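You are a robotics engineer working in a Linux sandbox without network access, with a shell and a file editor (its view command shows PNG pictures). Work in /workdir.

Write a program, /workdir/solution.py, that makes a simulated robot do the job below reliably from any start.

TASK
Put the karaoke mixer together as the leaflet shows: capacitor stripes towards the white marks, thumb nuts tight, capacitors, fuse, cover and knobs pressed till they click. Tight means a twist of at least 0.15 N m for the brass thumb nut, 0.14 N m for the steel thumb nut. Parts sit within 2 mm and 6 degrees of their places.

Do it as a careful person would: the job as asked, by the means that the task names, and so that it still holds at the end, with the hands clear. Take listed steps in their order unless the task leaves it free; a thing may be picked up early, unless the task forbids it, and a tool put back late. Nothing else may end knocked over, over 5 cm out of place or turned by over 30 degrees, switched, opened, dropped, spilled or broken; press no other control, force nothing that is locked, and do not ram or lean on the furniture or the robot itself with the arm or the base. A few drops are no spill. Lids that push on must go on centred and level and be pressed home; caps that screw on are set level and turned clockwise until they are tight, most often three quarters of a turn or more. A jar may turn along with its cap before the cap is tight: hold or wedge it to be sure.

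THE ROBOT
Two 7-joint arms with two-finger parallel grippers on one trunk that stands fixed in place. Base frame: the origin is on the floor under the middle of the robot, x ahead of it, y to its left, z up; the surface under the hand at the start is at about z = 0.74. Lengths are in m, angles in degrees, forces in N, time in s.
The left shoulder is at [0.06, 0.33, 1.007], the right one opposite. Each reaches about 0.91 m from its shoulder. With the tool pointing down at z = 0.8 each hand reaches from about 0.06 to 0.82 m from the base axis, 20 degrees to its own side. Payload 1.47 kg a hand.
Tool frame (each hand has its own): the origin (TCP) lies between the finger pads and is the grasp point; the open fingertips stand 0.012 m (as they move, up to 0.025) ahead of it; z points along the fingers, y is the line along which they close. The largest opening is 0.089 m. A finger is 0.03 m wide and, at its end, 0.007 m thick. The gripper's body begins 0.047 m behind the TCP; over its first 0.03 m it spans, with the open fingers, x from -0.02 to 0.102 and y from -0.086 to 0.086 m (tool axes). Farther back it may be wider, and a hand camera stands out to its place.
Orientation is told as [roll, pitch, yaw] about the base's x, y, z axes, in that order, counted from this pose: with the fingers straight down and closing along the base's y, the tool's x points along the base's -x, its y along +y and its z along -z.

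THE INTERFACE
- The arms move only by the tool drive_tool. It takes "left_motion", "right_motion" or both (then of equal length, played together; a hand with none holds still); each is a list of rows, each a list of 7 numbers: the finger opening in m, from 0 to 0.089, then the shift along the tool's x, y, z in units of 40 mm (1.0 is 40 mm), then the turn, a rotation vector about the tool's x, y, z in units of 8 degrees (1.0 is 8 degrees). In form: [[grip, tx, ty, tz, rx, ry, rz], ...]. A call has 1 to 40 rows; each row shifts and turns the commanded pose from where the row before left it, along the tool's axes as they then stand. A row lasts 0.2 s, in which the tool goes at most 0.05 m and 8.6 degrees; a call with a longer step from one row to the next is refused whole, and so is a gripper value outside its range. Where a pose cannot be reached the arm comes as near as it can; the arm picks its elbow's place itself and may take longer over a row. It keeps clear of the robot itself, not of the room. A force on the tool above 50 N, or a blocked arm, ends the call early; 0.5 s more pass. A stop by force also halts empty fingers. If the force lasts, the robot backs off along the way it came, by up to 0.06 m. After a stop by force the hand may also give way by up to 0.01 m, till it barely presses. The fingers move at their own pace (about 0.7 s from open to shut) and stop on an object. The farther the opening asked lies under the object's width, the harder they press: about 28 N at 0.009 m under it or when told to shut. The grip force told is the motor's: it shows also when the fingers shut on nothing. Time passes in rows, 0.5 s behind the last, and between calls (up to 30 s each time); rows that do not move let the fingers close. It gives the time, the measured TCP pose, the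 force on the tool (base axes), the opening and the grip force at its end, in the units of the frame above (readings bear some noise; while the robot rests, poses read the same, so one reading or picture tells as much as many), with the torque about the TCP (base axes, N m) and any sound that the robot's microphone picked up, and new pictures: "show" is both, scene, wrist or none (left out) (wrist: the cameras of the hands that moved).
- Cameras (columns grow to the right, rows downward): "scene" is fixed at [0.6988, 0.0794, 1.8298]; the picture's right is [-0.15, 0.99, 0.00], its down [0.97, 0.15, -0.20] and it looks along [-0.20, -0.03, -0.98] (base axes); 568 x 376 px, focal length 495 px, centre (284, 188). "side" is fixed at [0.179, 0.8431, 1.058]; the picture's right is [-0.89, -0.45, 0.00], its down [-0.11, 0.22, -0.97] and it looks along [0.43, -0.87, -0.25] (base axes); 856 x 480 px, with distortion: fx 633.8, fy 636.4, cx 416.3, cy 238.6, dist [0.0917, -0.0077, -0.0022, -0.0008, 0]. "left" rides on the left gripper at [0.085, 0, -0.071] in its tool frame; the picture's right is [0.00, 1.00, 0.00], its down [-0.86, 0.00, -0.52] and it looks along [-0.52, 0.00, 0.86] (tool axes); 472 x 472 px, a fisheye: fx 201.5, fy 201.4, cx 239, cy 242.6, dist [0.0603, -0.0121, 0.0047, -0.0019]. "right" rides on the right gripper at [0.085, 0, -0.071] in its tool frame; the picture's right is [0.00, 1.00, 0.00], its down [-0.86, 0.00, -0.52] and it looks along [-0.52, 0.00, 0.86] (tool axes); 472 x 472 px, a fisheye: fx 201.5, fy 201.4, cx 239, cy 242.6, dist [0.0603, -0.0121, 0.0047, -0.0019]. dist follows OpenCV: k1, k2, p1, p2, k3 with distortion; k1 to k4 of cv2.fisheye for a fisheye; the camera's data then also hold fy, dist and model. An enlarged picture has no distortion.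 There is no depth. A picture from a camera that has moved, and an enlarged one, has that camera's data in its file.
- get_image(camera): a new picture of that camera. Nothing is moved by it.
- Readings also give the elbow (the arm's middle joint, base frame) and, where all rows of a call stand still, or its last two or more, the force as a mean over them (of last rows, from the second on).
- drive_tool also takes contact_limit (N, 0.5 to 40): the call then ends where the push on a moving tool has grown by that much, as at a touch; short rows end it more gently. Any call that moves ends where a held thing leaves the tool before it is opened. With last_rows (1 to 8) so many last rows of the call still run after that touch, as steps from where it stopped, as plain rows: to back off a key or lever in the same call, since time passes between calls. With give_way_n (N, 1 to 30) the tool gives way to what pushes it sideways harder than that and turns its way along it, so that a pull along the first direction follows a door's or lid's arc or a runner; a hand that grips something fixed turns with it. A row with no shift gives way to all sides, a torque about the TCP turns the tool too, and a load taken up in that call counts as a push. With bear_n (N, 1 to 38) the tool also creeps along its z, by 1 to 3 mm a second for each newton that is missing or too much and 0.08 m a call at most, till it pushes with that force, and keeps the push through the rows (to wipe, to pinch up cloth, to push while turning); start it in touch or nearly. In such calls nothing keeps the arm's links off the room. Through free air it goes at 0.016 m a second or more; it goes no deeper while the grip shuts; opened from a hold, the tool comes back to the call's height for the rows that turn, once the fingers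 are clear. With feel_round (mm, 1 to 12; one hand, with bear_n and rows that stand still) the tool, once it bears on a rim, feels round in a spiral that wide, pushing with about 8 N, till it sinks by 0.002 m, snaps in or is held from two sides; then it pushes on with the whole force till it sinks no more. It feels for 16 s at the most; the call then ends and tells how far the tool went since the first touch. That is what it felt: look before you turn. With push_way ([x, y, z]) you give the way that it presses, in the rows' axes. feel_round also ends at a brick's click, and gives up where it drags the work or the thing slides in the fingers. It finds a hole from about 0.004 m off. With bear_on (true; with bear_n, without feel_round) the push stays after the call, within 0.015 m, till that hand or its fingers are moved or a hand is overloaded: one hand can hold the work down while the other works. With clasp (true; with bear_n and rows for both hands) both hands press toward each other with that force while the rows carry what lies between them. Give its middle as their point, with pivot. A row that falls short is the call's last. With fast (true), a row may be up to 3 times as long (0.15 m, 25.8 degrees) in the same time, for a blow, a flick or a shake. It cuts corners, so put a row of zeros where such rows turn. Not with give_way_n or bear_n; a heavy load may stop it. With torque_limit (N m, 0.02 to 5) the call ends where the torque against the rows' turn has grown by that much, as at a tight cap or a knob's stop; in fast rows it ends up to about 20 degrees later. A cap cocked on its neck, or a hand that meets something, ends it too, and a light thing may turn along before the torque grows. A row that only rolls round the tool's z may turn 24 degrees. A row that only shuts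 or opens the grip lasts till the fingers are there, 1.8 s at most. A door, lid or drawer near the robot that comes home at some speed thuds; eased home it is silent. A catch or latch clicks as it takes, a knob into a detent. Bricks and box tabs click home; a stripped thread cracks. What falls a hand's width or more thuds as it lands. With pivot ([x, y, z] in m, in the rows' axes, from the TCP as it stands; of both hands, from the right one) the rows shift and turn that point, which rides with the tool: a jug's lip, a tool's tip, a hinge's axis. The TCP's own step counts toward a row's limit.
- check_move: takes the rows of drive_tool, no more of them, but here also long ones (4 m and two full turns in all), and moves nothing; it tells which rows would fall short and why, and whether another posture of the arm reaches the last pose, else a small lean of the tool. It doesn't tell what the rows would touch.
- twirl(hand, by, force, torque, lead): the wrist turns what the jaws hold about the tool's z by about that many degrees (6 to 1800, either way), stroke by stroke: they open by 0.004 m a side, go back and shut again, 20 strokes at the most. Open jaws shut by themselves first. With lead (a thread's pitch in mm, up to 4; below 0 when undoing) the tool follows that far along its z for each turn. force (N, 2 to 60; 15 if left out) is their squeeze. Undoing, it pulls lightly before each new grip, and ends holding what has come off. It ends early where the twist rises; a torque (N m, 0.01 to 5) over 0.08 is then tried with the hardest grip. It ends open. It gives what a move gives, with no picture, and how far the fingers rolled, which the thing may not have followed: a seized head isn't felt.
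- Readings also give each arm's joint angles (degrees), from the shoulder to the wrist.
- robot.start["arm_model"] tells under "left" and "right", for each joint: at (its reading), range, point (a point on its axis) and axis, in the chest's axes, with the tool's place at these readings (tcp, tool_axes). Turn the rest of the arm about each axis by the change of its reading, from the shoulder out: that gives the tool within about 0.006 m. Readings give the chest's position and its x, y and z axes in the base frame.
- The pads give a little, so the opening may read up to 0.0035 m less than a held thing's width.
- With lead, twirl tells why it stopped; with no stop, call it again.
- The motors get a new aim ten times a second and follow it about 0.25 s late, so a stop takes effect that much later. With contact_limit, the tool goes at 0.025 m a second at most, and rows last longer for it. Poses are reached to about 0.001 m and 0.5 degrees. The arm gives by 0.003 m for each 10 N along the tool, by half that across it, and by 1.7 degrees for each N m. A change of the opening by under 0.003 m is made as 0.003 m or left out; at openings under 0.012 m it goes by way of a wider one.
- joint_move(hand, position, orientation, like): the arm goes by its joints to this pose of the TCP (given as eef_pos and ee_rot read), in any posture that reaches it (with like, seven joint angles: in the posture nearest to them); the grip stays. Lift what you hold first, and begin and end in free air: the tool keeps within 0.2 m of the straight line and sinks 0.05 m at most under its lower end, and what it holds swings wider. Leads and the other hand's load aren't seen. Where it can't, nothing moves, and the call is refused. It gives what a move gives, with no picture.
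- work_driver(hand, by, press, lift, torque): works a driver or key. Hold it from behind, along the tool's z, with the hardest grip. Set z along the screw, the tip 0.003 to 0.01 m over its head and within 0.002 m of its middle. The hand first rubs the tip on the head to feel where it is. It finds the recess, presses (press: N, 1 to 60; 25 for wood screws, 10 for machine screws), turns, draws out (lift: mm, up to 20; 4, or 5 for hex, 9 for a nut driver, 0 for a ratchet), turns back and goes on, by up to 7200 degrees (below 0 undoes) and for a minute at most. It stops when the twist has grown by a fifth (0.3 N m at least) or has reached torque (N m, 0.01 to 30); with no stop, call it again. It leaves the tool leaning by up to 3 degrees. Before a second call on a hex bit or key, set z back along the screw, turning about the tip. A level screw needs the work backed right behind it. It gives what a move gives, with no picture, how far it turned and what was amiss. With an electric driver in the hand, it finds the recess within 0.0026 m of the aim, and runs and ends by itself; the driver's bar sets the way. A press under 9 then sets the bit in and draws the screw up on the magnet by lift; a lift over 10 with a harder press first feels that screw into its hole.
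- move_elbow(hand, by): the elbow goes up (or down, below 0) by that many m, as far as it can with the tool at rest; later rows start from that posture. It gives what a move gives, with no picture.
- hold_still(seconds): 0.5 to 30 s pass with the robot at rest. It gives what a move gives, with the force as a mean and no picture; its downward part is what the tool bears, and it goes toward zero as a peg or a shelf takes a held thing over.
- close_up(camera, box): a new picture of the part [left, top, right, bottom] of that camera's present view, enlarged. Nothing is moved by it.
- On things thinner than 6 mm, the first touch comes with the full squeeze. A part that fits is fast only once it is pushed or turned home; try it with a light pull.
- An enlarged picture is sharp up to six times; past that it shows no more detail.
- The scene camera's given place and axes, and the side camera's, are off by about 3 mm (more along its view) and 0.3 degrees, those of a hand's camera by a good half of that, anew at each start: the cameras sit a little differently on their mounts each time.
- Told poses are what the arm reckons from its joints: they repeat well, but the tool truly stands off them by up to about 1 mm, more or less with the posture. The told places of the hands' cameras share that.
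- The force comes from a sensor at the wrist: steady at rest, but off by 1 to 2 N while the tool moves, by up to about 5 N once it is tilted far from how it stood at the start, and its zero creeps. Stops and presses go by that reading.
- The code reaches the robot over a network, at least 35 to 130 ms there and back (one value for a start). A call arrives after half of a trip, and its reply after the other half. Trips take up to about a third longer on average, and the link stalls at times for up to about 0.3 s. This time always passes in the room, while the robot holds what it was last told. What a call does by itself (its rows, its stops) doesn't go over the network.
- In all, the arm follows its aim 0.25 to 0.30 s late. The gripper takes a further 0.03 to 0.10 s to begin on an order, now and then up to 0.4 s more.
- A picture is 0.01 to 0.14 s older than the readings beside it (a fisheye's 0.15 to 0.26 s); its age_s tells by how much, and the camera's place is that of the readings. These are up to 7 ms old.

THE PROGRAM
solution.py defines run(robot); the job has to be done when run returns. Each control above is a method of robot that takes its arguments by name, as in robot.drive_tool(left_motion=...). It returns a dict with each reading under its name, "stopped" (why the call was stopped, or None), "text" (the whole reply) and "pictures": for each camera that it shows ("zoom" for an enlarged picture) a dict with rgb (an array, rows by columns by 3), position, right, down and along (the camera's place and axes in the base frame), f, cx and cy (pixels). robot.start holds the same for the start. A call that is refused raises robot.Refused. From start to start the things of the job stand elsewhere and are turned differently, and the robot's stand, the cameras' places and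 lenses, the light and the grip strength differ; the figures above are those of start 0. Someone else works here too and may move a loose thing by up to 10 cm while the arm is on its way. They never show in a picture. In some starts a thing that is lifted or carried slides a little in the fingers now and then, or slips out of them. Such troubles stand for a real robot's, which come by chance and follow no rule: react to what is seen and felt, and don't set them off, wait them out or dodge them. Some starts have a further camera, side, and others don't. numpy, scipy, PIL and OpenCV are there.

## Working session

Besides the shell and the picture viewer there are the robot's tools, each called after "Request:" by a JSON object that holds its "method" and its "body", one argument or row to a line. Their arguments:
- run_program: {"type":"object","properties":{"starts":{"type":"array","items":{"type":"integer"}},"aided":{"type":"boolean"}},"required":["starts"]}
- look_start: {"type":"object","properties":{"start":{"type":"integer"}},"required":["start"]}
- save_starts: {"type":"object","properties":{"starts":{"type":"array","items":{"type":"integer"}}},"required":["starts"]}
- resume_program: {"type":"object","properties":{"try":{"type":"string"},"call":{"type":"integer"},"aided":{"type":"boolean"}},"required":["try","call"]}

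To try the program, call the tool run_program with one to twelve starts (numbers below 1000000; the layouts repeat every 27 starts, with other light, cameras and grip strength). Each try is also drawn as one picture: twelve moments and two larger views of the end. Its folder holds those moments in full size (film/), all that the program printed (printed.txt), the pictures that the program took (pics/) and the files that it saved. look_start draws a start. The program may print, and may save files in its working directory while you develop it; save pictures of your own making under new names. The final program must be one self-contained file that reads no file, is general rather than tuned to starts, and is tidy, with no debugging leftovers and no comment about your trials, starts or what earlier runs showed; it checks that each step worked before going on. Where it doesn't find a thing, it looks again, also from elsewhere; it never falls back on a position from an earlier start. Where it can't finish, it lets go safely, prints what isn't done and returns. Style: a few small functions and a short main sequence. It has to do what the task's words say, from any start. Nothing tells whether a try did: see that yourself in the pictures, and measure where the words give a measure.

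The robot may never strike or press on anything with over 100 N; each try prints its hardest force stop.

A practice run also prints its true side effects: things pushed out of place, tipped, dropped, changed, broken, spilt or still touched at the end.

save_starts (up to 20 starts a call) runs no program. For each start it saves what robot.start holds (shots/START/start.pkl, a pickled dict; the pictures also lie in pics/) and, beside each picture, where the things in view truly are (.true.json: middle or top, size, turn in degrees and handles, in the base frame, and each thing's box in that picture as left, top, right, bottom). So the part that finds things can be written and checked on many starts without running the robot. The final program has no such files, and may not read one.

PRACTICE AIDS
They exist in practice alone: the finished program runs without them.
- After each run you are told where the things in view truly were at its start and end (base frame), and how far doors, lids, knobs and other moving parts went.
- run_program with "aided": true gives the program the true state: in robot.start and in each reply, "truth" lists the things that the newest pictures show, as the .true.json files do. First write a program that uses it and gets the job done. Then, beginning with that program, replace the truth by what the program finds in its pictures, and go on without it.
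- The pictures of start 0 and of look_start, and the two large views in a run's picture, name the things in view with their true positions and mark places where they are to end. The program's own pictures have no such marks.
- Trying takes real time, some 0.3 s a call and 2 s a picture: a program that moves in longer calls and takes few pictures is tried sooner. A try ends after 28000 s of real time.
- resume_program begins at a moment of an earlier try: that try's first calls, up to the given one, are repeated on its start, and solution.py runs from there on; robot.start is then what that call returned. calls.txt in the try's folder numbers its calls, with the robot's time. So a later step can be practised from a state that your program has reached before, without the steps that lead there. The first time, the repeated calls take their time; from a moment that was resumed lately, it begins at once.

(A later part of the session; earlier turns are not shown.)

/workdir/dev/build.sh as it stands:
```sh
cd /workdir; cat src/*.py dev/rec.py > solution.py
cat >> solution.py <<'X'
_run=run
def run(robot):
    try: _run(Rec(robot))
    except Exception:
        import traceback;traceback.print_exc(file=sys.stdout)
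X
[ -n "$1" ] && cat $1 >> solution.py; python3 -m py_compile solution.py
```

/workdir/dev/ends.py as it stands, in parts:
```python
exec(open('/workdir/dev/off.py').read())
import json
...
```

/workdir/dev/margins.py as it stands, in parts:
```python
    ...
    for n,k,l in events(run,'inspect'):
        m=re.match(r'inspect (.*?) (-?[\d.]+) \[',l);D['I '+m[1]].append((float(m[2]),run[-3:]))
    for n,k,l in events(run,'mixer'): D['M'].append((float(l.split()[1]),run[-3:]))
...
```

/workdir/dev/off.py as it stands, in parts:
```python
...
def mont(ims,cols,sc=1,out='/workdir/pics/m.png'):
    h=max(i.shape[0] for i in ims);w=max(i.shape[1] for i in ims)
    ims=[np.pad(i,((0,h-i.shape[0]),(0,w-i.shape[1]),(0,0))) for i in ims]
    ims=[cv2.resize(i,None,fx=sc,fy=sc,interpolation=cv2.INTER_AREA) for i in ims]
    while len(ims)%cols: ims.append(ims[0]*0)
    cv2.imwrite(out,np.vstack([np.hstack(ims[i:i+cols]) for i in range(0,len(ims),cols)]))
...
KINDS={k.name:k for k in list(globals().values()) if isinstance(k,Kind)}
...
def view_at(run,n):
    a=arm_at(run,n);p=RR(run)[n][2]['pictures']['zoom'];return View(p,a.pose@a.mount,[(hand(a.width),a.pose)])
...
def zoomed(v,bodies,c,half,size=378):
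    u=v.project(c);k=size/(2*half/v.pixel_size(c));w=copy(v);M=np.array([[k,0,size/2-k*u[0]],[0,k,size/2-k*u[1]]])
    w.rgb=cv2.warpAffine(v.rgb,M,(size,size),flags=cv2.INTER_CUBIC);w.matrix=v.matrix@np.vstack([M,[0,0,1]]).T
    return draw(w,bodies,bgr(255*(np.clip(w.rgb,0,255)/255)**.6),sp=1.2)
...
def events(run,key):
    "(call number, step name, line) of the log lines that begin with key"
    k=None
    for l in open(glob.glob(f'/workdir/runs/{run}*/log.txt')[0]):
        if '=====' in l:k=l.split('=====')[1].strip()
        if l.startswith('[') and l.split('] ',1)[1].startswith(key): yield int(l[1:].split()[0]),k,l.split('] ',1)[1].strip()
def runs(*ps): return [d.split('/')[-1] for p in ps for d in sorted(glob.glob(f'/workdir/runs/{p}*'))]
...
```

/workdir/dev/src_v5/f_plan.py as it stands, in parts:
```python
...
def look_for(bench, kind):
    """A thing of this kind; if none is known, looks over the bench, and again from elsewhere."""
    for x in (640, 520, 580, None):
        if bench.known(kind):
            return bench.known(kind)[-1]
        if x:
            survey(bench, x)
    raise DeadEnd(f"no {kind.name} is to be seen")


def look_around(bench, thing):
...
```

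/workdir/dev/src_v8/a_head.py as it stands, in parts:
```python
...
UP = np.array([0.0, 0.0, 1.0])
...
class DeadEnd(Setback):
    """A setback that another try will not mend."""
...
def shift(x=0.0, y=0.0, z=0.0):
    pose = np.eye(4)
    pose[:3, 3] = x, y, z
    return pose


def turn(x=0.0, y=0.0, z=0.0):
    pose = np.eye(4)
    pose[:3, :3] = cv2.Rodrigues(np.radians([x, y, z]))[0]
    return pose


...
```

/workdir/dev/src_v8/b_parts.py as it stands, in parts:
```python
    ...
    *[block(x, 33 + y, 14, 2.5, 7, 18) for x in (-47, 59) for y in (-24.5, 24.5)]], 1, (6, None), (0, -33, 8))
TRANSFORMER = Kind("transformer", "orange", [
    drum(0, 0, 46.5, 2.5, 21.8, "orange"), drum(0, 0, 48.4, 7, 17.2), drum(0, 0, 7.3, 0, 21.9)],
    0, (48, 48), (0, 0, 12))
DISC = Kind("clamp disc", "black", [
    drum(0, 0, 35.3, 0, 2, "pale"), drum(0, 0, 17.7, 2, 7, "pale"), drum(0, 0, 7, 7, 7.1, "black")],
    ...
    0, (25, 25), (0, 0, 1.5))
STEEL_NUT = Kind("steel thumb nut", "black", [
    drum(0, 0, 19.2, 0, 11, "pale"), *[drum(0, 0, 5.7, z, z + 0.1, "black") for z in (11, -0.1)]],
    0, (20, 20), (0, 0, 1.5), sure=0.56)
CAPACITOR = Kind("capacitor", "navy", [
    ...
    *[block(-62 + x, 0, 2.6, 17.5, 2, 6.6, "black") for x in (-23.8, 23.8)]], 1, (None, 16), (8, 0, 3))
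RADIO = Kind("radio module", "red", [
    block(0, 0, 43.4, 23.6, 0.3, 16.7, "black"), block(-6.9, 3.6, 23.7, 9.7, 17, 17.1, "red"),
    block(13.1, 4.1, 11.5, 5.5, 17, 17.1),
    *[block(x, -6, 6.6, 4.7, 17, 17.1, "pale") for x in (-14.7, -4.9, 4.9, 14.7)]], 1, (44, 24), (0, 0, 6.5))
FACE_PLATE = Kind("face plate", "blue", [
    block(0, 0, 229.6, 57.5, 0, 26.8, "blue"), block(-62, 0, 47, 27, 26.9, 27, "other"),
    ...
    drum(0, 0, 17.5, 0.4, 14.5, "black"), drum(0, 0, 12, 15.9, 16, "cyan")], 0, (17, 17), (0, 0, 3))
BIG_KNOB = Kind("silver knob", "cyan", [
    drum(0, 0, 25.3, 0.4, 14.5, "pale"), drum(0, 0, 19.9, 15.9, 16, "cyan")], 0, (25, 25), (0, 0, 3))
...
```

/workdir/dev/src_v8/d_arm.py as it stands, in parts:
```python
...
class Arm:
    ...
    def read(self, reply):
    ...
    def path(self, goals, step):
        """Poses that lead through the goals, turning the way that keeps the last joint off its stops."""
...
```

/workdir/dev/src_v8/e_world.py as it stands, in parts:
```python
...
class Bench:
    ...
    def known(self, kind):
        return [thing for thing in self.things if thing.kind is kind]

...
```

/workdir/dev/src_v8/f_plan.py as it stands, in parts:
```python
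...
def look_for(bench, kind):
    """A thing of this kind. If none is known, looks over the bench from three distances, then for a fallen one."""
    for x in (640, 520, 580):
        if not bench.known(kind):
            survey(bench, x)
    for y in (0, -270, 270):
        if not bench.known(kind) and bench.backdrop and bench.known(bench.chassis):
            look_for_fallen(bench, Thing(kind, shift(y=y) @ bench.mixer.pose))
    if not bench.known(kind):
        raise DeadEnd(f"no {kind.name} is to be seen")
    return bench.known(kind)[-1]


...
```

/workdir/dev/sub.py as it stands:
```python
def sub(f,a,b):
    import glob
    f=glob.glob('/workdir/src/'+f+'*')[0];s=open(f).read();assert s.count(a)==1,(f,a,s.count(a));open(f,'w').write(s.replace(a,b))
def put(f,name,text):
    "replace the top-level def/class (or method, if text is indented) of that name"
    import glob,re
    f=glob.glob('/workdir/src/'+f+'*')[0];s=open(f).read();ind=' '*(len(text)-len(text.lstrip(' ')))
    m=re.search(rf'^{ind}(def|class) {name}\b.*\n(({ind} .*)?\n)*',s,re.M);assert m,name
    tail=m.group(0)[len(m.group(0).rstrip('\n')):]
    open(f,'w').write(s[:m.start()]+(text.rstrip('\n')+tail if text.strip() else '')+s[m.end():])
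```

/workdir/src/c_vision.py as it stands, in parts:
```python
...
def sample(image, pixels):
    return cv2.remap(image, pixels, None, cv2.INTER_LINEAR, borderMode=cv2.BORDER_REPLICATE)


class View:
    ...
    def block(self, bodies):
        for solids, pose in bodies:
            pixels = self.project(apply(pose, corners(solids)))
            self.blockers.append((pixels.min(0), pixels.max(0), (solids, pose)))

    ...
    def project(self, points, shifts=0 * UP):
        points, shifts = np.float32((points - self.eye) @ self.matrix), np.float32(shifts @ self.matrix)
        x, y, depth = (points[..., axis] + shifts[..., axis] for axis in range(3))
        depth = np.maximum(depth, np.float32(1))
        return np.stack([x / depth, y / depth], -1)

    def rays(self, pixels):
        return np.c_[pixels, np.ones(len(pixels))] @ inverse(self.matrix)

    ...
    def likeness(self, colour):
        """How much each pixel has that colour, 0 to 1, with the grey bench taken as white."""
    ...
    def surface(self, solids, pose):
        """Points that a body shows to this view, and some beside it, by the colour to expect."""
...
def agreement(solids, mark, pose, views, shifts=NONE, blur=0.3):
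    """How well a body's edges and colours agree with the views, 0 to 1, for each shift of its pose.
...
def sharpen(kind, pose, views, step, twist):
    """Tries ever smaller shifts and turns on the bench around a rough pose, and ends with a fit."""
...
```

```bash
cd /workdir && cat > /tmp/h.py <<'X'
exec(open('/workdir/dev/off.py').read())
L=[]
lim={'steel thumb nut':(.45,.68),'radio module':(.4,.63),'transformer':(.4,.64),'clamp disc':(.5,.72),'silver knob':(.45,.65)}
for run in runs('025','029','032','035','036'):
    for n,k,l in events(run,'inspect'):
        m=re.match(r'inspect (.*?) (-?[\d.]+) \[',l)
        if m[1] in lim and lim[m[1]][0]<float(m[2])<lim[m[1]][1]:L.append((m[1],float(m[2]),run,n))
ims=[]
for k,s,run,n in sorted(L):
    if not os.path.exists(f'runs/{run}/rec.pkl'):continue
    v=view_at(run,n);K=KINDS[k];r=v.rays(np.array([[236,236]]))[0];c=v.eye+r*(746-v.eye[2])/r[2]
    sc,p=max((sharpen(K,shift(*c[:2],740)@turn(z=y),[v],7,30) for y in (range(0,360,60) if K.symmetry else [0])),key=lambda e:e[0])
    surf={c:round(float(sample(v.likeness(c if c!='other' else K.mark),v.project(q)[None]).mean()),2) for c,q in v.surface(K.solids,p).items()}
    print(k,s,run[-3:],n,round(sc,2),'edges',agreement(K.solids,None,p,[v]),agreement(K.solids,None,p,[v],blur=.6),{str(a):b for a,b in surf.items()})
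    im=zoomed(v,[(K.solids,p)],p[:3,3]+6*UP,30,300);cv2.putText(im,f'{run[-3:]} {s}',(2,16),0,.6,(0,255,255),1);ims.append(im)
mont(ims,6)
X
python3 /tmp/h.py
```

```text
radio module 0.51 211 318 0.51 edges [0.61] [0.68] {'pale': 1.0, 'other': 0.0, 'black': 0.4, 'red': 0.02}
radio module 0.55 258 243 0.55 edges [0.68] [0.72] {'pale': 1.0, 'other': 0.0, 'black': 0.4, 'red': 0.04}
radio module 0.57 231 262 0.57 edges [0.71] [0.76] {'pale': 1.0, 'other': 0.0, 'black': 0.46, 'red': 0.04}
radio module 0.58 265 308 0.58 edges [0.71] [0.79] {'pale': 1.0, 'other': 0.0, 'black': 0.44, 'red': 0.06}
radio module 0.62 253 248 0.62 edges [0.77] [0.82] {'pale': 1.0, 'other': 0.0, 'black': 0.54, 'red': 0.09}
steel thumb nut 0.5 226 358 0.46 edges [0.23] [0.34] {'pale': 0.9, 'other': 0.03, 'black': 0.51}
steel thumb nut 0.51 226 369 0.37 edges [0.19] [0.27] {'pale': 0.85, 'other': 0.02, 'black': 0.61}
steel thumb nut 0.51 226 611 0.24 edges [0.2] [0.3] {'pale': 0.21, 'other': 0.18, 'black': 0.0}
steel thumb nut 0.51 226 663 0.5 edges [0.26] [0.42] {'pale': 0.02, 'other': 0.06, 'black': 1.0}
steel thumb nut 0.52 226 625 0.47 edges [0.23] [0.4] {'pale': 0.01, 'other': 0.1, 'black': 1.0}
steel thumb nut 0.53 226 380 0.39 edges [0.19] [0.29] {'pale': 0.86, 'other': 0.03, 'black': 0.62}
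steel thumb nut 0.57 253 296 0.56 edges [0.3] [0.46] {'pale': 0.96, 'other': 0.25, 'black': 0.8}
steel thumb nut 0.6 219 377 0.6 edges [0.32] [0.48] {'pale': 0.99, 'other': 0.19, 'black': 0.87}
steel thumb nut 0.61 226 296 0.61 edges [0.33] [0.49] {'pale': 0.98, 'other': 0.22, 'black': 0.89}
steel thumb nut 0.61 226 640 0.41 edges [0.2] [0.36] {'pale': 0.13, 'other': 0.12, 'black': 1.0}
steel thumb nut 0.61 246 298 0.61 edges [0.33] [0.49] {'pale': 0.99, 'other': 0.18, 'black': 0.89}
steel thumb nut 0.63 226 345 0.39 edges [0.22] [0.31] {'pale': 0.95, 'other': 0.35, 'black': 0.32}
steel thumb nut 0.65 226 404 0.24 edges [0.12] [0.15] {'pale': 0.96, 'other': 0.01, 'black': 0.67}
steel thumb nut 0.65 240 297 0.64 edges [0.39] [0.52] {'pale': 0.96, 'other': 0.23, 'black': 0.91}
steel thumb nut 0.67 226 426 0.2 edges [0.1] [0.14] {'pale': 0.97, 'other': 0.02, 'black': 0.52}
transformer 0.55 241 47 0.74 edges [0.47] [0.53] {'orange': 1.0, 'other': 0.0}
transformer 0.6 210 61 0.7 edges [0.4] [0.48] {'orange': 1.0, 'other': 0.0}
```

View /workdir/pics/m.png

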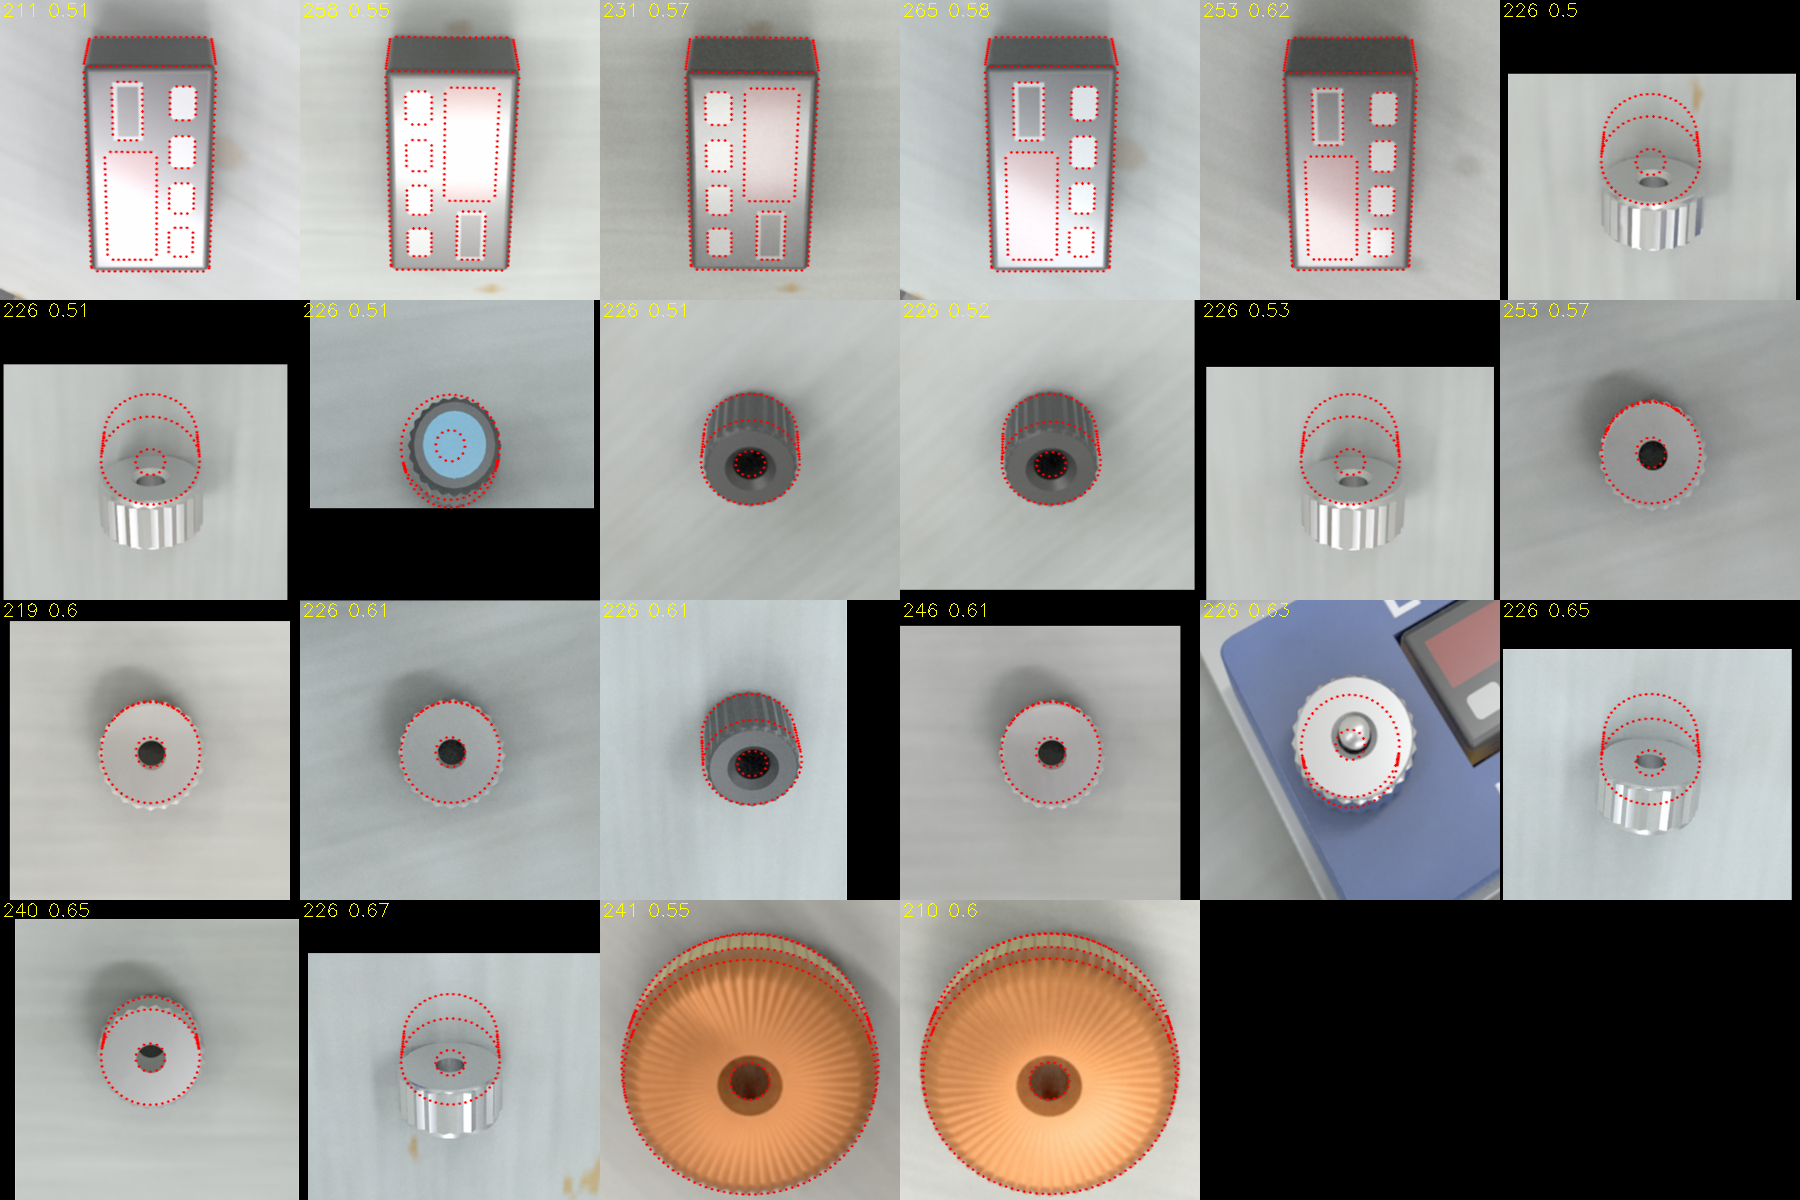

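```bash
cd /workdir && cat > /tmp/s.py <<'X'
exec(open('/workdir/dev/sub.py').read())
sub('b','sure=0.56','sure=0.52')
sub('b','''    *[block(x, -6, 6.6, 4.7, 17, 17.1, "pale") for x in (-14.7, -4.9, 4.9, 14.7)]], 1, (44, 24), (0, 0, 6.5))''',
'''    *[block(x, -6, 6.6, 4.7, 17, 17.1, "pale") for x in (-14.7, -4.9, 4.9, 14.7)]],
    1, (44, 24), (0, 0, 6.5), sure=0.44)''')
sub('f','''    if not bench.known(kind):
        raise DeadEnd(f"no {kind.name} is to be seen")
    return bench.known(kind)[-1]
''','''    if bench.known(kind):
        return bench.known(kind)[-1]
    if not any(thing.kind is kind for thing in bench.refuted):
        raise DeadEnd(f"no {kind.name} is to be seen")
    bench.refuted.clear()  # a close look may have been misled by glare
    return look_for(bench, kind)
''')
X
python3 /tmp/s.py; sh dev/build.sh; cp -r src dev/src_v9; rm -rf runs/00* runs/01*
```

```text
(no output)
```

Request:
{"method": "run_program", "body": {
  "starts": [262,263,266,267,268,269,270,271,272,273,274,278]
}}

```text
start 262: the program ran to its end; ended at 1103 s after 485 calls; force stops 0; side effects: none; picture: runs/037_start262/film.png
truly, at the start (base frame, m): mixer chassis middle [0.575, -0.07, 0.764], turned -90.0 degrees; ring transformer middle [0.782, 0.241, 0.752], turned 168.0 degrees; clamp disc middle [0.612, 0.136, 0.743], turned 10.0 degrees; black heat sink middle [0.526, -0.272, 0.758], turned -146.0 degrees; brown tone board middle [0.523, 0.208, 0.754], turned -88.0 degrees; radio module middle [0.614, -0.276, 0.748], turned 74.0 degrees; blue face plate middle [0.71, 0.07, 0.753], turned -90.0 degrees; brass thumb nut middle [0.478, 0.045, 0.745], turned -160.0 degrees; blue capacitor middle [0.664, -0.379, 0.756], turned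 16.0 degrees; blue capacitor middle [0.604, -0.473, 0.756], turned -165.0 degrees; red fuse middle [0.662, -0.121, 0.743], turned -18.0 degrees; steel thumb nut middle [0.453, 0.179, 0.745], turned -14.0 degrees; steel thumb nut middle [0.673, 0.243, 0.745], turned 126.0 degrees; black knob middle [0.603, 0.087, 0.748], turned -168.0 degrees; black knob middle [0.769, -0.376, 0.748], turned 28.0 degrees; black knob middle [0.6, -0.402, 0.748], turned 90.0 degrees
truly, at the end (base frame, m): mixer chassis middle [0.575, -0.07, 0.764], turned -90.0 degrees; ring transformer middle [0.609, 0.011, 0.759], turned 137.0 degrees; clamp disc middle [0.609, 0.01, 0.774], turned 8.0 degrees; black heat sink middle [0.608, -0.152, 0.769], turned 90.0 degrees; brown tone board middle [0.541, -0.07, 0.771], turned -90.0 degrees; radio module middle [0.542, -0.007, 0.766], turned -90.0 degrees; blue face plate middle [0.542, -0.069, 0.76], turned -91.0 degrees; brass thumb nut middle [0.609, 0.011, 0.783], turned -177.0 degrees; blue capacitor middle [0.608, -0.078, 0.767], turned -90.0 degrees; blue capacitor middle [0.608, -0.044, 0.767], turned -90.0 degrees; red fuse middle [0.608, -0.111, 0.764], turned -90.0 degrees; steel thumb nut middle [0.543, 0.031, 0.779], turned -107.0 degrees; steel thumb nut middle [0.541, -0.171, 0.779], turned 93.0 degrees; black knob middle [0.541, -0.078, 0.783], turned -119.0 degrees; black knob middle [0.541, -0.106, 0.783], turned 113.0 degrees; black knob middle [0.541, -0.05, 0.783], turned -165.0 degrees

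start 263: the program ran to its end; ended at 1244 s after 567 calls; force stops 0; side effects: none; picture: runs/037_start263/film.png
truly, at the start (base frame, m): mixer chassis middle [0.525, -0.02, 0.764], turned -90.0 degrees; ring transformer middle [0.622, 0.463, 0.752], turned 49.0 degrees; clamp disc middle [0.742, 0.243, 0.743], turned -126.0 degrees; black heat sink middle [0.775, -0.305, 0.758], turned -79.0 degrees; brown tone board middle [0.484, 0.332, 0.754], turned -68.0 degrees; radio module middle [0.542, -0.292, 0.748], turned 90.0 degrees; blue face plate middle [0.663, 0.137, 0.753], turned -95.0 degrees; brass thumb nut middle [0.625, 0.329, 0.745], turned -25.0 degrees; blue capacitor middle [0.42, 0.021, 0.756], turned 154.0 degrees; blue capacitor middle [0.662, -0.375, 0.756], turned 16.0 degrees; red fuse middle [0.662, -0.313, 0.743], turned 3.0 degrees; steel thumb nut middle [0.684, 0.325, 0.745], turned -109.0 degrees; steel thumb nut middle [0.492, 0.139, 0.745], turned -166.0 degrees; black knob middle [0.532, -0.384, 0.748], turned -38.0 degrees; black knob middle [0.598, -0.334, 0.748], turned -91.0 degrees; black knob middle [0.43, -0.186, 0.748], turned 137.0 degrees
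truly, at the end (base frame, m): mixer chassis middle [0.524, -0.02, 0.764], turned -90.0 degrees; ring transformer middle [0.556, 0.061, 0.759], turned 8.0 degrees; clamp disc middle [0.557, 0.061, 0.774], turned 83.0 degrees; black heat sink middle [0.558, -0.102, 0.769], turned -90.0 degrees; brown tone board middle [0.491, -0.021, 0.771], turned -90.0 degrees; radio module middle [0.491, 0.041, 0.766], turned -89.0 degrees; blue face plate middle [0.492, -0.021, 0.76], turned -90.0 degrees; brass thumb nut middle [0.557, 0.061, 0.783], turned -38.0 degrees; blue capacitor middle [0.557, -0.028, 0.767], turned -90.0 degrees; blue capacitor middle [0.557, 0.006, 0.767], turned -91.0 degrees; red fuse middle [0.558, -0.061, 0.764], turned 90.0 degrees; steel thumb nut middle [0.492, -0.121, 0.779], turned 33.0 degrees; steel thumb nut middle [0.491, 0.081, 0.779], turned -173.0 degrees; black knob middle [0.491, -0.057, 0.783], turned -34.0 degrees; black knob middle [0.491, -0.029, 0.783], turned -136.0 degrees; black knob middle [0.491, -0.001, 0.783], turned -147.0 degrees

start 266: the program ran to its end; ended at 1208 s after 535 calls; force stops 0; side effects: none; picture: runs/037_start266/film.png
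truly, at the start (base frame, m): mixer chassis middle [0.598, -0.162, 0.764], turned -88.0 degrees; ring transformer middle [0.627, 0.056, 0.752], turned -119.0 degrees; clamp disc middle [0.712, 0.255, 0.743], turned 26.0 degrees; black heat sink middle [0.495, -0.3, 0.758], turned 73.0 degrees; brown tone board middle [0.541, 0.084, 0.754], turned -94.0 degrees; radio module middle [0.79, -0.391, 0.748], turned 2.0 degrees; blue face plate middle [0.71, 0.02, 0.753], turned -90.0 degrees; brass thumb nut middle [0.802, 0.246, 0.745], turned 54.0 degrees; blue capacitor middle [0.646, -0.349, 0.756], turned -162.0 degrees; blue capacitor middle [0.558, -0.378, 0.756], turned -130.0 degrees; red fuse middle [0.604, -0.5, 0.743], turned -75.0 degrees; steel thumb nut middle [0.614, 0.135, 0.745], turned 11.0 degrees; steel thumb nut middle [0.716, 0.194, 0.745], turned -109.0 degrees; black knob middle [0.592, -0.45, 0.748], turned 127.0 degrees; black knob middle [0.586, -0.54, 0.748], turned 74.0 degrees; black knob middle [0.476, -0.518, 0.748], turned -125.0 degrees
truly, at the end (base frame, m): mixer chassis middle [0.596, -0.164, 0.764], turned -88.0 degrees; ring transformer middle [0.626, -0.082, 0.759], turned -132.0 degrees; clamp disc middle [0.626, -0.082, 0.774], turned 1.0 degrees; black heat sink middle [0.632, -0.244, 0.769], turned 92.0 degrees; brown tone board middle [0.563, -0.166, 0.771], turned -88.0 degrees; radio module middle [0.561, -0.103, 0.766], turned -88.0 degrees; blue face plate middle [0.563, -0.165, 0.76], turned -88.0 degrees; brass thumb nut middle [0.627, -0.082, 0.783], turned -72.0 degrees; blue capacitor middle [0.628, -0.137, 0.767], turned -89.0 degrees; blue capacitor middle [0.63, -0.171, 0.767], turned -87.0 degrees;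 red fuse middle [0.631, -0.204, 0.764], turned 92.0 degrees; steel thumb nut middle [0.567, -0.266, 0.779], turned -128.0 degrees; steel thumb nut middle [0.56, -0.064, 0.779], turned -79.0 degrees; black knob middle [0.564, -0.202, 0.783], turned 123.0 degrees; black knob middle [0.562, -0.146, 0.783], turned -19.0 degrees; black knob middle [0.563, -0.174, 0.783], turned -26.0 degrees

start 267: the program ran to its end; ended at 1240 s after 512 calls; force stops 0; side effects: none; picture: runs/037_start267/film.png
truly, at the start (base frame, m): mixer chassis middle [0.567, 0.001, 0.764], turned -90.0 degrees; ring transformer middle [0.697, -0.061, 0.752], turned -66.0 degrees; clamp disc middle [0.596, 0.168, 0.743], turned 53.0 degrees; black heat sink middle [0.677, -0.157, 0.758], turned -157.0 degrees; brown tone board middle [0.481, 0.268, 0.754], turned -89.0 degrees; radio module middle [0.744, -0.327, 0.748], turned 75.0 degrees; blue face plate middle [0.699, 0.147, 0.753], turned -92.0 degrees; brass thumb nut middle [0.672, 0.406, 0.745], turned -135.0 degrees; blue capacitor middle [0.626, -0.318, 0.756], turned -169.0 degrees; blue capacitor middle [0.572, -0.315, 0.756], turned -18.0 degrees; red fuse middle [0.505, -0.366, 0.743], turned -127.0 degrees; steel thumb nut middle [0.55, 0.335, 0.745], turned -18.0 degrees; steel thumb nut middle [0.798, 0.298, 0.745], turned -80.0 degrees; black knob middle [0.501, -0.172, 0.748], turned -38.0 degrees; black knob middle [0.561, -0.177, 0.748], turned 13.0 degrees; black knob middle [0.476, -0.25, 0.748], turned -65.0 degrees
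truly, at the end (base frame, m): mixer chassis middle [0.582, -0.015, 0.764], turned -98.0 degrees; ring transformer middle [0.624, 0.06, 0.759], turned -87.0 degrees; clamp disc middle [0.625, 0.06, 0.774], turned 150.0 degrees; black heat sink middle [0.59, 0.21, 0.758], turned 180.0 degrees; brown tone board middle [0.481, 0.268, 0.754], turned -89.0 degrees; radio module middle [0.744, -0.327, 0.748], turned 75.0 degrees; blue face plate middle [0.699, 0.147, 0.753], turned -92.0 degrees; brass thumb nut middle [0.625, 0.06, 0.783], turned -170.0 degrees; blue capacitor middle [0.613, -0.028, 0.767], turned -98.0 degrees; blue capacitor middle [0.618, 0.006, 0.767], turned -97.0 degrees; red fuse middle [0.609, -0.061, 0.765], turned 82.0 degrees; steel thumb nut middle [0.55, 0.335, 0.745], turned -18.0 degrees; steel thumb nut middle [0.798, 0.298, 0.745], turned -80.0 degrees; black knob middle [0.501, -0.172, 0.748], turned -38.0 degrees; black knob middle [0.561, -0.177, 0.748], turned 13.0 degrees; black knob middle [0.476, -0.25, 0.748], turned -65.0 degrees

start 268: the program ran to its end; ended at 1065 s after 468 calls; force stops 0; side effects: none; picture: runs/037_start268/film.png
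truly, at the start (base frame, m): mixer chassis middle [0.574, -0.008, 0.764], turned -92.0 degrees; ring transformer middle [0.798, 0.379, 0.752], turned -54.0 degrees; clamp disc middle [0.601, 0.455, 0.743], turned 136.0 degrees; black heat sink middle [0.47, -0.003, 0.758], turned -78.0 degrees; brown tone board middle [0.5, 0.282, 0.754], turned -99.0 degrees; radio module middle [0.776, -0.311, 0.748], turned 122.0 degrees; blue face plate middle [0.71, 0.17, 0.753], turned -90.0 degrees; brass thumb nut middle [0.62, 0.313, 0.745], turned 23.0 degrees; blue capacitor middle [0.473, 0.094, 0.756], turned -127.0 degrees; blue capacitor middle [0.482, -0.16, 0.756], turned -38.0 degrees; red fuse middle [0.479, -0.093, 0.743], turned -78.0 degrees; steel thumb nut middle [0.623, 0.247, 0.745], turned -158.0 degrees; steel thumb nut middle [0.633, 0.187, 0.745], turned 78.0 degrees; black knob middle [0.574, -0.268, 0.748], turned -170.0 degrees; black knob middle [0.619, -0.259, 0.748], turned -78.0 degrees; black knob middle [0.473, -0.204, 0.748], turned 83.0 degrees
truly, at the end (base frame, m): mixer chassis middle [0.575, -0.008, 0.764], turned -92.0 degrees; ring transformer middle [0.61, 0.072, 0.759], turned -130.0 degrees; clamp disc middle [0.61, 0.072, 0.774], turned 135.0 degrees; black heat sink middle [0.605, -0.091, 0.769], turned -92.0 degrees; brown tone board middle [0.541, -0.008, 0.771], turned -92.0 degrees; radio module middle [0.543, 0.055, 0.766], turned -92.0 degrees; blue face plate middle [0.542, -0.008, 0.76], turned -92.0 degrees; brass thumb nut middle [0.61, 0.072, 0.783], turned 6.0 degrees; blue capacitor middle [0.607, -0.017, 0.767], turned -92.0 degrees; blue capacitor middle [0.608, 0.017, 0.767], turned -92.0 degrees; red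 fuse middle [0.606, -0.05, 0.765], turned 88.0 degrees; steel thumb nut middle [0.545, 0.094, 0.779], turned -175.0 degrees; steel thumb nut middle [0.538, -0.108, 0.779], turned 104.0 degrees; black knob middle [0.541, -0.016, 0.783], turned -145.0 degrees; black knob middle [0.54, -0.044, 0.783], turned -76.0 degrees; black knob middle [0.541, 0.012, 0.783], turned 126.0 degrees

start 269: the program ran to its end; ended at 1067 s after 482 calls; force stops 0; side effects: none; picture: runs/037_start269/film.png
truly, at the start (base frame, m): mixer chassis middle [0.639, 0.034, 0.764], turned -87.0 degrees; ring transformer middle [0.874, 0.321, 0.752], turned 154.0 degrees; clamp disc middle [0.536, 0.198, 0.743], turned -49.0 degrees; black heat sink middle [0.575, -0.133, 0.758], turned -48.0 degrees; brown tone board middle [0.697, 0.426, 0.754], turned -97.0 degrees; radio module middle [0.567, -0.198, 0.748], turned -84.0 degrees; blue face plate middle [0.76, 0.17, 0.753], turned -90.0 degrees; brass thumb nut middle [0.541, 0.28, 0.745], turned -133.0 degrees; blue capacitor middle [0.557, -0.332, 0.756], turned -100.0 degrees; blue capacitor middle [0.523, 0.015, 0.756], turned 154.0 degrees; red fuse middle [0.531, 0.064, 0.743], turned -65.0 degrees; steel thumb nut middle [0.6, 0.191, 0.745], turned -92.0 degrees; steel thumb nut middle [0.682, 0.197, 0.745], turned -79.0 degrees; black knob middle [0.684, -0.215, 0.748], turned -132.0 degrees; black knob middle [0.625, -0.212, 0.748], turned -136.0 degrees; black knob middle [0.537, -0.086, 0.748], turned -100.0 degrees
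truly, at the end (base frame, m): mixer chassis middle [0.639, 0.034, 0.764], turned -87.0 degrees; ring transformer middle [0.667, 0.117, 0.759], turned 110.0 degrees; clamp disc middle [0.668, 0.116, 0.774], turned -32.0 degrees; black heat sink middle [0.677, -0.046, 0.769], turned -87.0 degrees; brown tone board middle [0.606, 0.032, 0.771], turned -87.0 degrees; radio module middle [0.603, 0.094, 0.766], turned -87.0 degrees; blue face plate middle [0.607, 0.032, 0.76], turned -87.0 degrees; brass thumb nut middle [0.668, 0.117, 0.783], turned -160.0 degrees; blue capacitor middle [0.673, 0.028, 0.767], turned -87.0 degrees; blue capacitor middle [0.671, 0.062, 0.767], turned -87.0 degrees; red fuse middle [0.675, -0.005, 0.764], turned 93.0 degrees; steel thumb nut middle [0.601, 0.133, 0.779], turned -47.0 degrees; steel thumb nut middle [0.612, -0.069, 0.779], turned -111.0 degrees; black knob middle [0.606, 0.024, 0.783], turned -172.0 degrees; black knob middle [0.608, -0.004, 0.783], turned -132.0 degrees; black knob middle [0.605, 0.052, 0.783], turned -25.0 degrees

start 270: the program ran to its end; ended at 1142 s after 517 calls; force stops 0; side effects: none; picture: runs/037_start270/film.png
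truly, at the start (base frame, m): mixer chassis middle [0.537, 0.003, 0.764], turned -89.0 degrees; ring transformer middle [0.46, 0.196, 0.752], turned 7.0 degrees; clamp disc middle [0.732, 0.359, 0.743], turned 162.0 degrees; black heat sink middle [0.459, -0.221, 0.758], turned 151.0 degrees; brown tone board middle [0.584, 0.315, 0.754], turned -2.0 degrees; radio module middle [0.428, -0.036, 0.748], turned 115.0 degrees; blue face plate middle [0.66, 0.12, 0.753], turned -90.0 degrees; brass thumb nut middle [0.742, 0.273, 0.745], turned 149.0 degrees; blue capacitor middle [0.546, -0.268, 0.756], turned -174.0 degrees; blue capacitor middle [0.484, -0.382, 0.756], turned 118.0 degrees; red fuse middle [0.453, -0.164, 0.743], turned 178.0 degrees; steel thumb nut middle [0.603, 0.251, 0.745], turned 81.0 degrees; steel thumb nut middle [0.582, 0.422, 0.745], turned -164.0 degrees; black knob middle [0.542, -0.44, 0.748], turned -32.0 degrees; black knob middle [0.587, -0.153, 0.748], turned -158.0 degrees; black knob middle [0.549, -0.223, 0.748], turned -90.0 degrees
truly, at the end (base frame, m): mixer chassis middle [0.537, 0.003, 0.764], turned -88.0 degrees; ring transformer middle [0.567, 0.085, 0.759], turned -36.0 degrees; clamp disc middle [0.567, 0.084, 0.774], turned -93.0 degrees; black heat sink middle [0.573, -0.078, 0.769], turned 92.0 degrees; brown tone board middle [0.503, 0.001, 0.771], turned -88.0 degrees; radio module middle [0.501, 0.064, 0.766], turned -88.0 degrees; blue face plate middle [0.504, 0.001, 0.76], turned -88.0 degrees; brass thumb nut middle [0.567, 0.085, 0.783], turned 40.0 degrees; blue capacitor middle [0.57, -0.004, 0.767], turned -88.0 degrees; blue capacitor middle [0.569, 0.03, 0.767], turned -89.0 degrees; red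 fuse middle [0.57, -0.037, 0.764], turned -88.0 degrees; steel thumb nut middle [0.507, -0.099, 0.779], turned -57.0 degrees; steel thumb nut middle [0.5, 0.103, 0.779], turned -15.0 degrees; black knob middle [0.502, 0.021, 0.783], turned -57.0 degrees; black knob middle [0.504, -0.035, 0.783], turned -156.0 degrees; black knob middle [0.503, -0.007, 0.783], turned -63.0 degrees

start 271: the program ran to its end; ended at 1232 s after 541 calls; force stops 0; side effects: none; picture: runs/037_start271/film.png
truly, at the start (base frame, m): mixer chassis middle [0.645, -0.085, 0.764], turned -89.0 degrees; ring transformer middle [0.631, 0.084, 0.752], turned -97.0 degrees; clamp disc middle [0.675, 0.203, 0.743], turned -124.0 degrees; black heat sink middle [0.616, -0.246, 0.758], turned 77.0 degrees; brown tone board middle [0.537, 0.192, 0.754], turned -94.0 degrees; radio module middle [0.694, -0.362, 0.748], turned -135.0 degrees; blue face plate middle [0.76, 0.07, 0.753], turned -90.0 degrees; brass thumb nut middle [0.798, 0.278, 0.745], turned -169.0 degrees; blue capacitor middle [0.525, -0.064, 0.756], turned -140.0 degrees; blue capacitor middle [0.535, -0.182, 0.756], turned 47.0 degrees; red fuse middle [0.597, -0.307, 0.743], turned -4.0 degrees; steel thumb nut middle [0.721, 0.288, 0.745], turned 143.0 degrees; steel thumb nut middle [0.695, 0.098, 0.745], turned 162.0 degrees; black knob middle [0.629, -0.445, 0.748], turned 172.0 degrees; black knob middle [0.524, 0.031, 0.748], turned -27.0 degrees; black knob middle [0.704, -0.269, 0.748], turned -100.0 degrees
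truly, at the end (base frame, m): mixer chassis middle [0.645, -0.084, 0.764], turned -90.0 degrees; ring transformer middle [0.677, -0.004, 0.759], turned 8.0 degrees; clamp disc middle [0.678, -0.004, 0.774], turned -125.0 degrees; black heat sink middle [0.678, -0.166, 0.769], turned 90.0 degrees; brown tone board middle [0.611, -0.085, 0.771], turned -90.0 degrees; radio module middle [0.611, -0.023, 0.766], turned -90.0 degrees; blue face plate middle [0.612, -0.085, 0.76], turned -90.0 degrees; brass thumb nut middle [0.677, -0.003, 0.783], turned 105.0 degrees; blue capacitor middle [0.678, -0.058, 0.767], turned -90.0 degrees; blue capacitor middle [0.678, -0.092, 0.767], turned -90.0 degrees; red fuse middle [0.678, -0.125, 0.764], turned 90.0 degrees; steel thumb nut middle [0.611, 0.016, 0.779], turned 160.0 degrees; steel thumb nut middle [0.612, -0.186, 0.779], turned 72.0 degrees; black knob middle [0.612, -0.121, 0.783], turned -13.0 degrees; black knob middle [0.611, -0.065, 0.783], turned -113.0 degrees; black knob middle [0.611, -0.093, 0.783], turned 165.0 degrees

start 272: the program ran to its end; ended at 1382 s after 653 calls; force stops 0; side effects: none; picture: runs/037_start272/film.png
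truly, at the start (base frame, m): mixer chassis middle [0.638, -0.04, 0.764], turned -95.0 degrees; ring transformer middle [0.658, 0.179, 0.752], turned 118.0 degrees; clamp disc middle [0.728, 0.399, 0.743], turned -149.0 degrees; black heat sink middle [0.778, -0.363, 0.758], turned -36.0 degrees; brown tone board middle [0.561, 0.237, 0.754], turned 83.0 degrees; radio module middle [0.642, -0.406, 0.748], turned 95.0 degrees; blue face plate middle [0.76, 0.12, 0.753], turned -90.0 degrees; brass thumb nut middle [0.713, 0.271, 0.745], turned -7.0 degrees; blue capacitor middle [0.537, -0.408, 0.756], turned 148.0 degrees; blue capacitor middle [0.623, -0.204, 0.756], turned -84.0 degrees; red fuse middle [0.595, -0.244, 0.743], turned 126.0 degrees; steel thumb nut middle [0.64, 0.341, 0.745], turned -24.0 degrees; steel thumb nut middle [0.874, 0.247, 0.745], turned 100.0 degrees; black knob middle [0.686, -0.21, 0.748], turned 121.0 degrees; black knob middle [0.725, -0.318, 0.748], turned -169.0 degrees; black knob middle [0.546, -0.246, 0.748], turned 32.0 degrees
truly, at the end (base frame, m): mixer chassis middle [0.638, -0.04, 0.764], turned -95.0 degrees; ring transformer middle [0.677, 0.039, 0.759], turned 116.0 degrees; clamp disc middle [0.677, 0.038, 0.774], turned -151.0 degrees; black heat sink middle [0.664, -0.125, 0.769], turned 85.0 degrees; brown tone board middle [0.605, -0.037, 0.771], turned -95.0 degrees; radio module middle [0.611, 0.024, 0.766], turned -95.0 degrees; blue face plate middle [0.605, -0.037, 0.76], turned -95.0 degrees; brass thumb nut middle [0.677, 0.038, 0.783], turned -30.0 degrees; blue capacitor middle [0.673, -0.017, 0.767], turned -95.0 degrees; blue capacitor middle [0.67, -0.051, 0.767], turned -95.0 degrees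; red fuse middle [0.667, -0.084, 0.764], turned 85.0 degrees; steel thumb nut middle [0.506, 0.05, 0.749], turned -144.0 degrees; steel thumb nut middle [0.613, 0.063, 0.779], turned 102.0 degrees; black knob middle [0.686, -0.21, 0.748], turned 121.0 degrees; black knob middle [0.725, -0.318, 0.748], turned -169.0 degrees; black knob middle [0.546, -0.246, 0.748], turned 32.0 degrees

start 273: the program ran to its end; ended at 1098 s after 491 calls; force stops 0; side effects: none; picture: runs/037_start273/film.png
truly, at the start (base frame, m): mixer chassis middle [0.588, -0.101, 0.764], turned -93.0 degrees; ring transformer middle [0.6, 0.269, 0.752], turned -135.0 degrees; clamp disc middle [0.781, 0.151, 0.743], turned 174.0 degrees; black heat sink middle [0.475, -0.134, 0.758], turned -83.0 degrees; brown tone board middle [0.513, 0.22, 0.754], turned -89.0 degrees; radio module middle [0.584, -0.31, 0.748], turned 20.0 degrees; blue face plate middle [0.71, 0.061, 0.753], turned -89.0 degrees; brass thumb nut middle [0.594, 0.156, 0.745], turned -140.0 degrees; blue capacitor middle [0.609, -0.431, 0.756], turned -83.0 degrees; blue capacitor middle [0.654, -0.247, 0.756], turned 17.0 degrees; red fuse middle [0.703, -0.375, 0.743], turned 4.0 degrees; steel thumb nut middle [0.834, 0.229, 0.745], turned -107.0 degrees; steel thumb nut middle [0.521, 0.366, 0.745], turned -1.0 degrees; black knob middle [0.763, -0.417, 0.748], turned -79.0 degrees; black knob middle [0.757, -0.356, 0.748], turned 77.0 degrees; black knob middle [0.606, -0.259, 0.748], turned -75.0 degrees
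truly, at the end (base frame, m): mixer chassis middle [0.587, -0.101, 0.764], turned -93.0 degrees; ring transformer middle [0.624, -0.022, 0.759], turned -33.0 degrees; clamp disc middle [0.624, -0.022, 0.774], turned 126.0 degrees; black heat sink middle [0.616, -0.184, 0.769], turned -93.0 degrees; brown tone board middle [0.554, -0.1, 0.771], turned -93.0 degrees; radio module middle [0.556, -0.038, 0.766], turned -93.0 degrees; blue face plate middle [0.555, -0.099, 0.76], turned -93.0 degrees; brass thumb nut middle [0.624, -0.022, 0.783], turned -177.0 degrees; blue capacitor middle [0.62, -0.111, 0.767], turned -93.0 degrees; blue capacitor middle [0.621, -0.077, 0.767], turned -93.0 degrees; red fuse middle [0.619, -0.144, 0.764], turned 87.0 degrees; steel thumb nut middle [0.549, -0.201, 0.779], turned 158.0 degrees; steel thumb nut middle [0.559, 0.001, 0.779], turned 41.0 degrees; black knob middle [0.553, -0.108, 0.783], turned -167.0 degrees; black knob middle [0.555, -0.08, 0.783], turned 40.0 degrees; black knob middle [0.552, -0.136, 0.783], turned 106.0 degrees

start 274: the program ran to its end; ended at 1127 s after 496 calls; force stops 0; side effects: none; picture: runs/037_start274/film.png
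truly, at the start (base frame, m): mixer chassis middle [0.628, -0.105, 0.764], turned -89.0 degrees; ring transformer middle [0.845, 0.203, 0.752], turned -92.0 degrees; clamp disc middle [0.699, 0.24, 0.743], turned 32.0 degrees; black heat sink middle [0.668, -0.493, 0.758], turned 88.0 degrees; brown tone board middle [0.585, 0.331, 0.754], turned 118.0 degrees; radio module middle [0.572, -0.286, 0.748], turned 101.0 degrees; blue face plate middle [0.76, 0.07, 0.753], turned -90.0 degrees; brass thumb nut middle [0.71, 0.357, 0.745], turned -103.0 degrees; blue capacitor middle [0.669, -0.299, 0.756], turned 115.0 degrees; blue capacitor middle [0.532, -0.227, 0.756], turned -29.0 degrees; red fuse middle [0.633, -0.405, 0.743], turned 98.0 degrees; steel thumb nut middle [0.672, 0.047, 0.745], turned 178.0 degrees; steel thumb nut middle [0.581, 0.068, 0.745], turned -27.0 degrees; black knob middle [0.62, -0.254, 0.748], turned -14.0 degrees; black knob middle [0.51, -0.023, 0.748], turned 44.0 degrees; black knob middle [0.616, -0.349, 0.748], turned 108.0 degrees
truly, at the end (base frame, m): mixer chassis middle [0.628, -0.105, 0.764], turned -90.0 degrees; ring transformer middle [0.66, -0.024, 0.759], turned -107.0 degrees; clamp disc middle [0.66, -0.023, 0.774], turned 30.0 degrees; black heat sink middle [0.661, -0.186, 0.769], turned -90.0 degrees; brown tone board middle [0.594, -0.105, 0.771], turned -90.0 degrees; radio module middle [0.593, -0.043, 0.766], turned -90.0 degrees; blue face plate middle [0.595, -0.105, 0.76], turned -90.0 degrees; brass thumb nut middle [0.66, -0.024, 0.783], turned -117.0 degrees; blue capacitor middle [0.66, -0.079, 0.767], turned -89.0 degrees; blue capacitor middle [0.661, -0.113, 0.767], turned -89.0 degrees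; red fuse middle [0.661, -0.146, 0.764], turned 90.0 degrees; steel thumb nut middle [0.595, -0.206, 0.779], turned 89.0 degrees; steel thumb nut middle [0.594, -0.004, 0.779], turned -115.0 degrees; black knob middle [0.594, -0.141, 0.783], turned -16.0 degrees; black knob middle [0.594, -0.085, 0.783], turned -46.0 degrees; black knob middle [0.594, -0.113, 0.783], turned -158.0 degrees

start 278: the program ran to its end; ended at 1042 s after 479 calls; force stops 0; side effects: none; picture: runs/037_start278/film.png
truly, at the start (base frame, m): mixer chassis middle [0.623, 0.038, 0.764], turned -91.0 degrees; ring transformer middle [0.662, 0.4, 0.752], turned 92.0 degrees; clamp disc middle [0.795, 0.484, 0.743], turned 167.0 degrees; black heat sink middle [0.578, -0.165, 0.758], turned 150.0 degrees; brown tone board middle [0.542, 0.308, 0.754], turned -89.0 degrees; radio module middle [0.633, -0.234, 0.748], turned -125.0 degrees; blue face plate middle [0.74, 0.185, 0.753], turned -87.0 degrees; brass thumb nut middle [0.595, 0.205, 0.745], turned 5.0 degrees; blue capacitor middle [0.598, -0.353, 0.756], turned -30.0 degrees; blue capacitor middle [0.655, -0.313, 0.756], turned 102.0 degrees; red fuse middle [0.51, 0.036, 0.743], turned 123.0 degrees; steel thumb nut middle [0.641, 0.242, 0.745], turned 144.0 degrees; steel thumb nut middle [0.805, 0.268, 0.745], turned -62.0 degrees; black knob middle [0.531, -0.35, 0.748], turned -162.0 degrees; black knob middle [0.645, -0.146, 0.748], turned -158.0 degrees; black knob middle [0.596, -0.316, 0.748], turned -2.0 degrees
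truly, at the end (base frame, m): mixer chassis middle [0.623, 0.038, 0.764], turned -91.0 degrees; ring transformer middle [0.656, 0.119, 0.759], turned -149.0 degrees; clamp disc middle [0.657, 0.119, 0.774], turned 121.0 degrees; black heat sink middle [0.655, -0.044, 0.769], turned -91.0 degrees; brown tone board middle [0.589, 0.038, 0.771], turned -91.0 degrees; radio module middle [0.59, 0.1, 0.766], turned -91.0 degrees; blue face plate middle [0.59, 0.038, 0.76], turned -91.0 degrees; brass thumb nut middle [0.657, 0.119, 0.783], turned -3.0 degrees; blue capacitor middle [0.656, 0.064, 0.767], turned -90.0 degrees; blue capacitor middle [0.656, 0.03, 0.767], turned -91.0 degrees; red fuse middle [0.656, -0.003, 0.764], turned 89.0 degrees; steel thumb nut middle [0.588, -0.062, 0.779], turned 135.0 degrees; steel thumb nut middle [0.591, 0.14, 0.779], turned -106.0 degrees; black knob middle [0.59, 0.058, 0.783], turned -99.0 degrees; black knob middle [0.589, 0.002, 0.783], turned -159.0 degrees; black knob middle [0.589, 0.03, 0.783], turned 23.0 degrees
```

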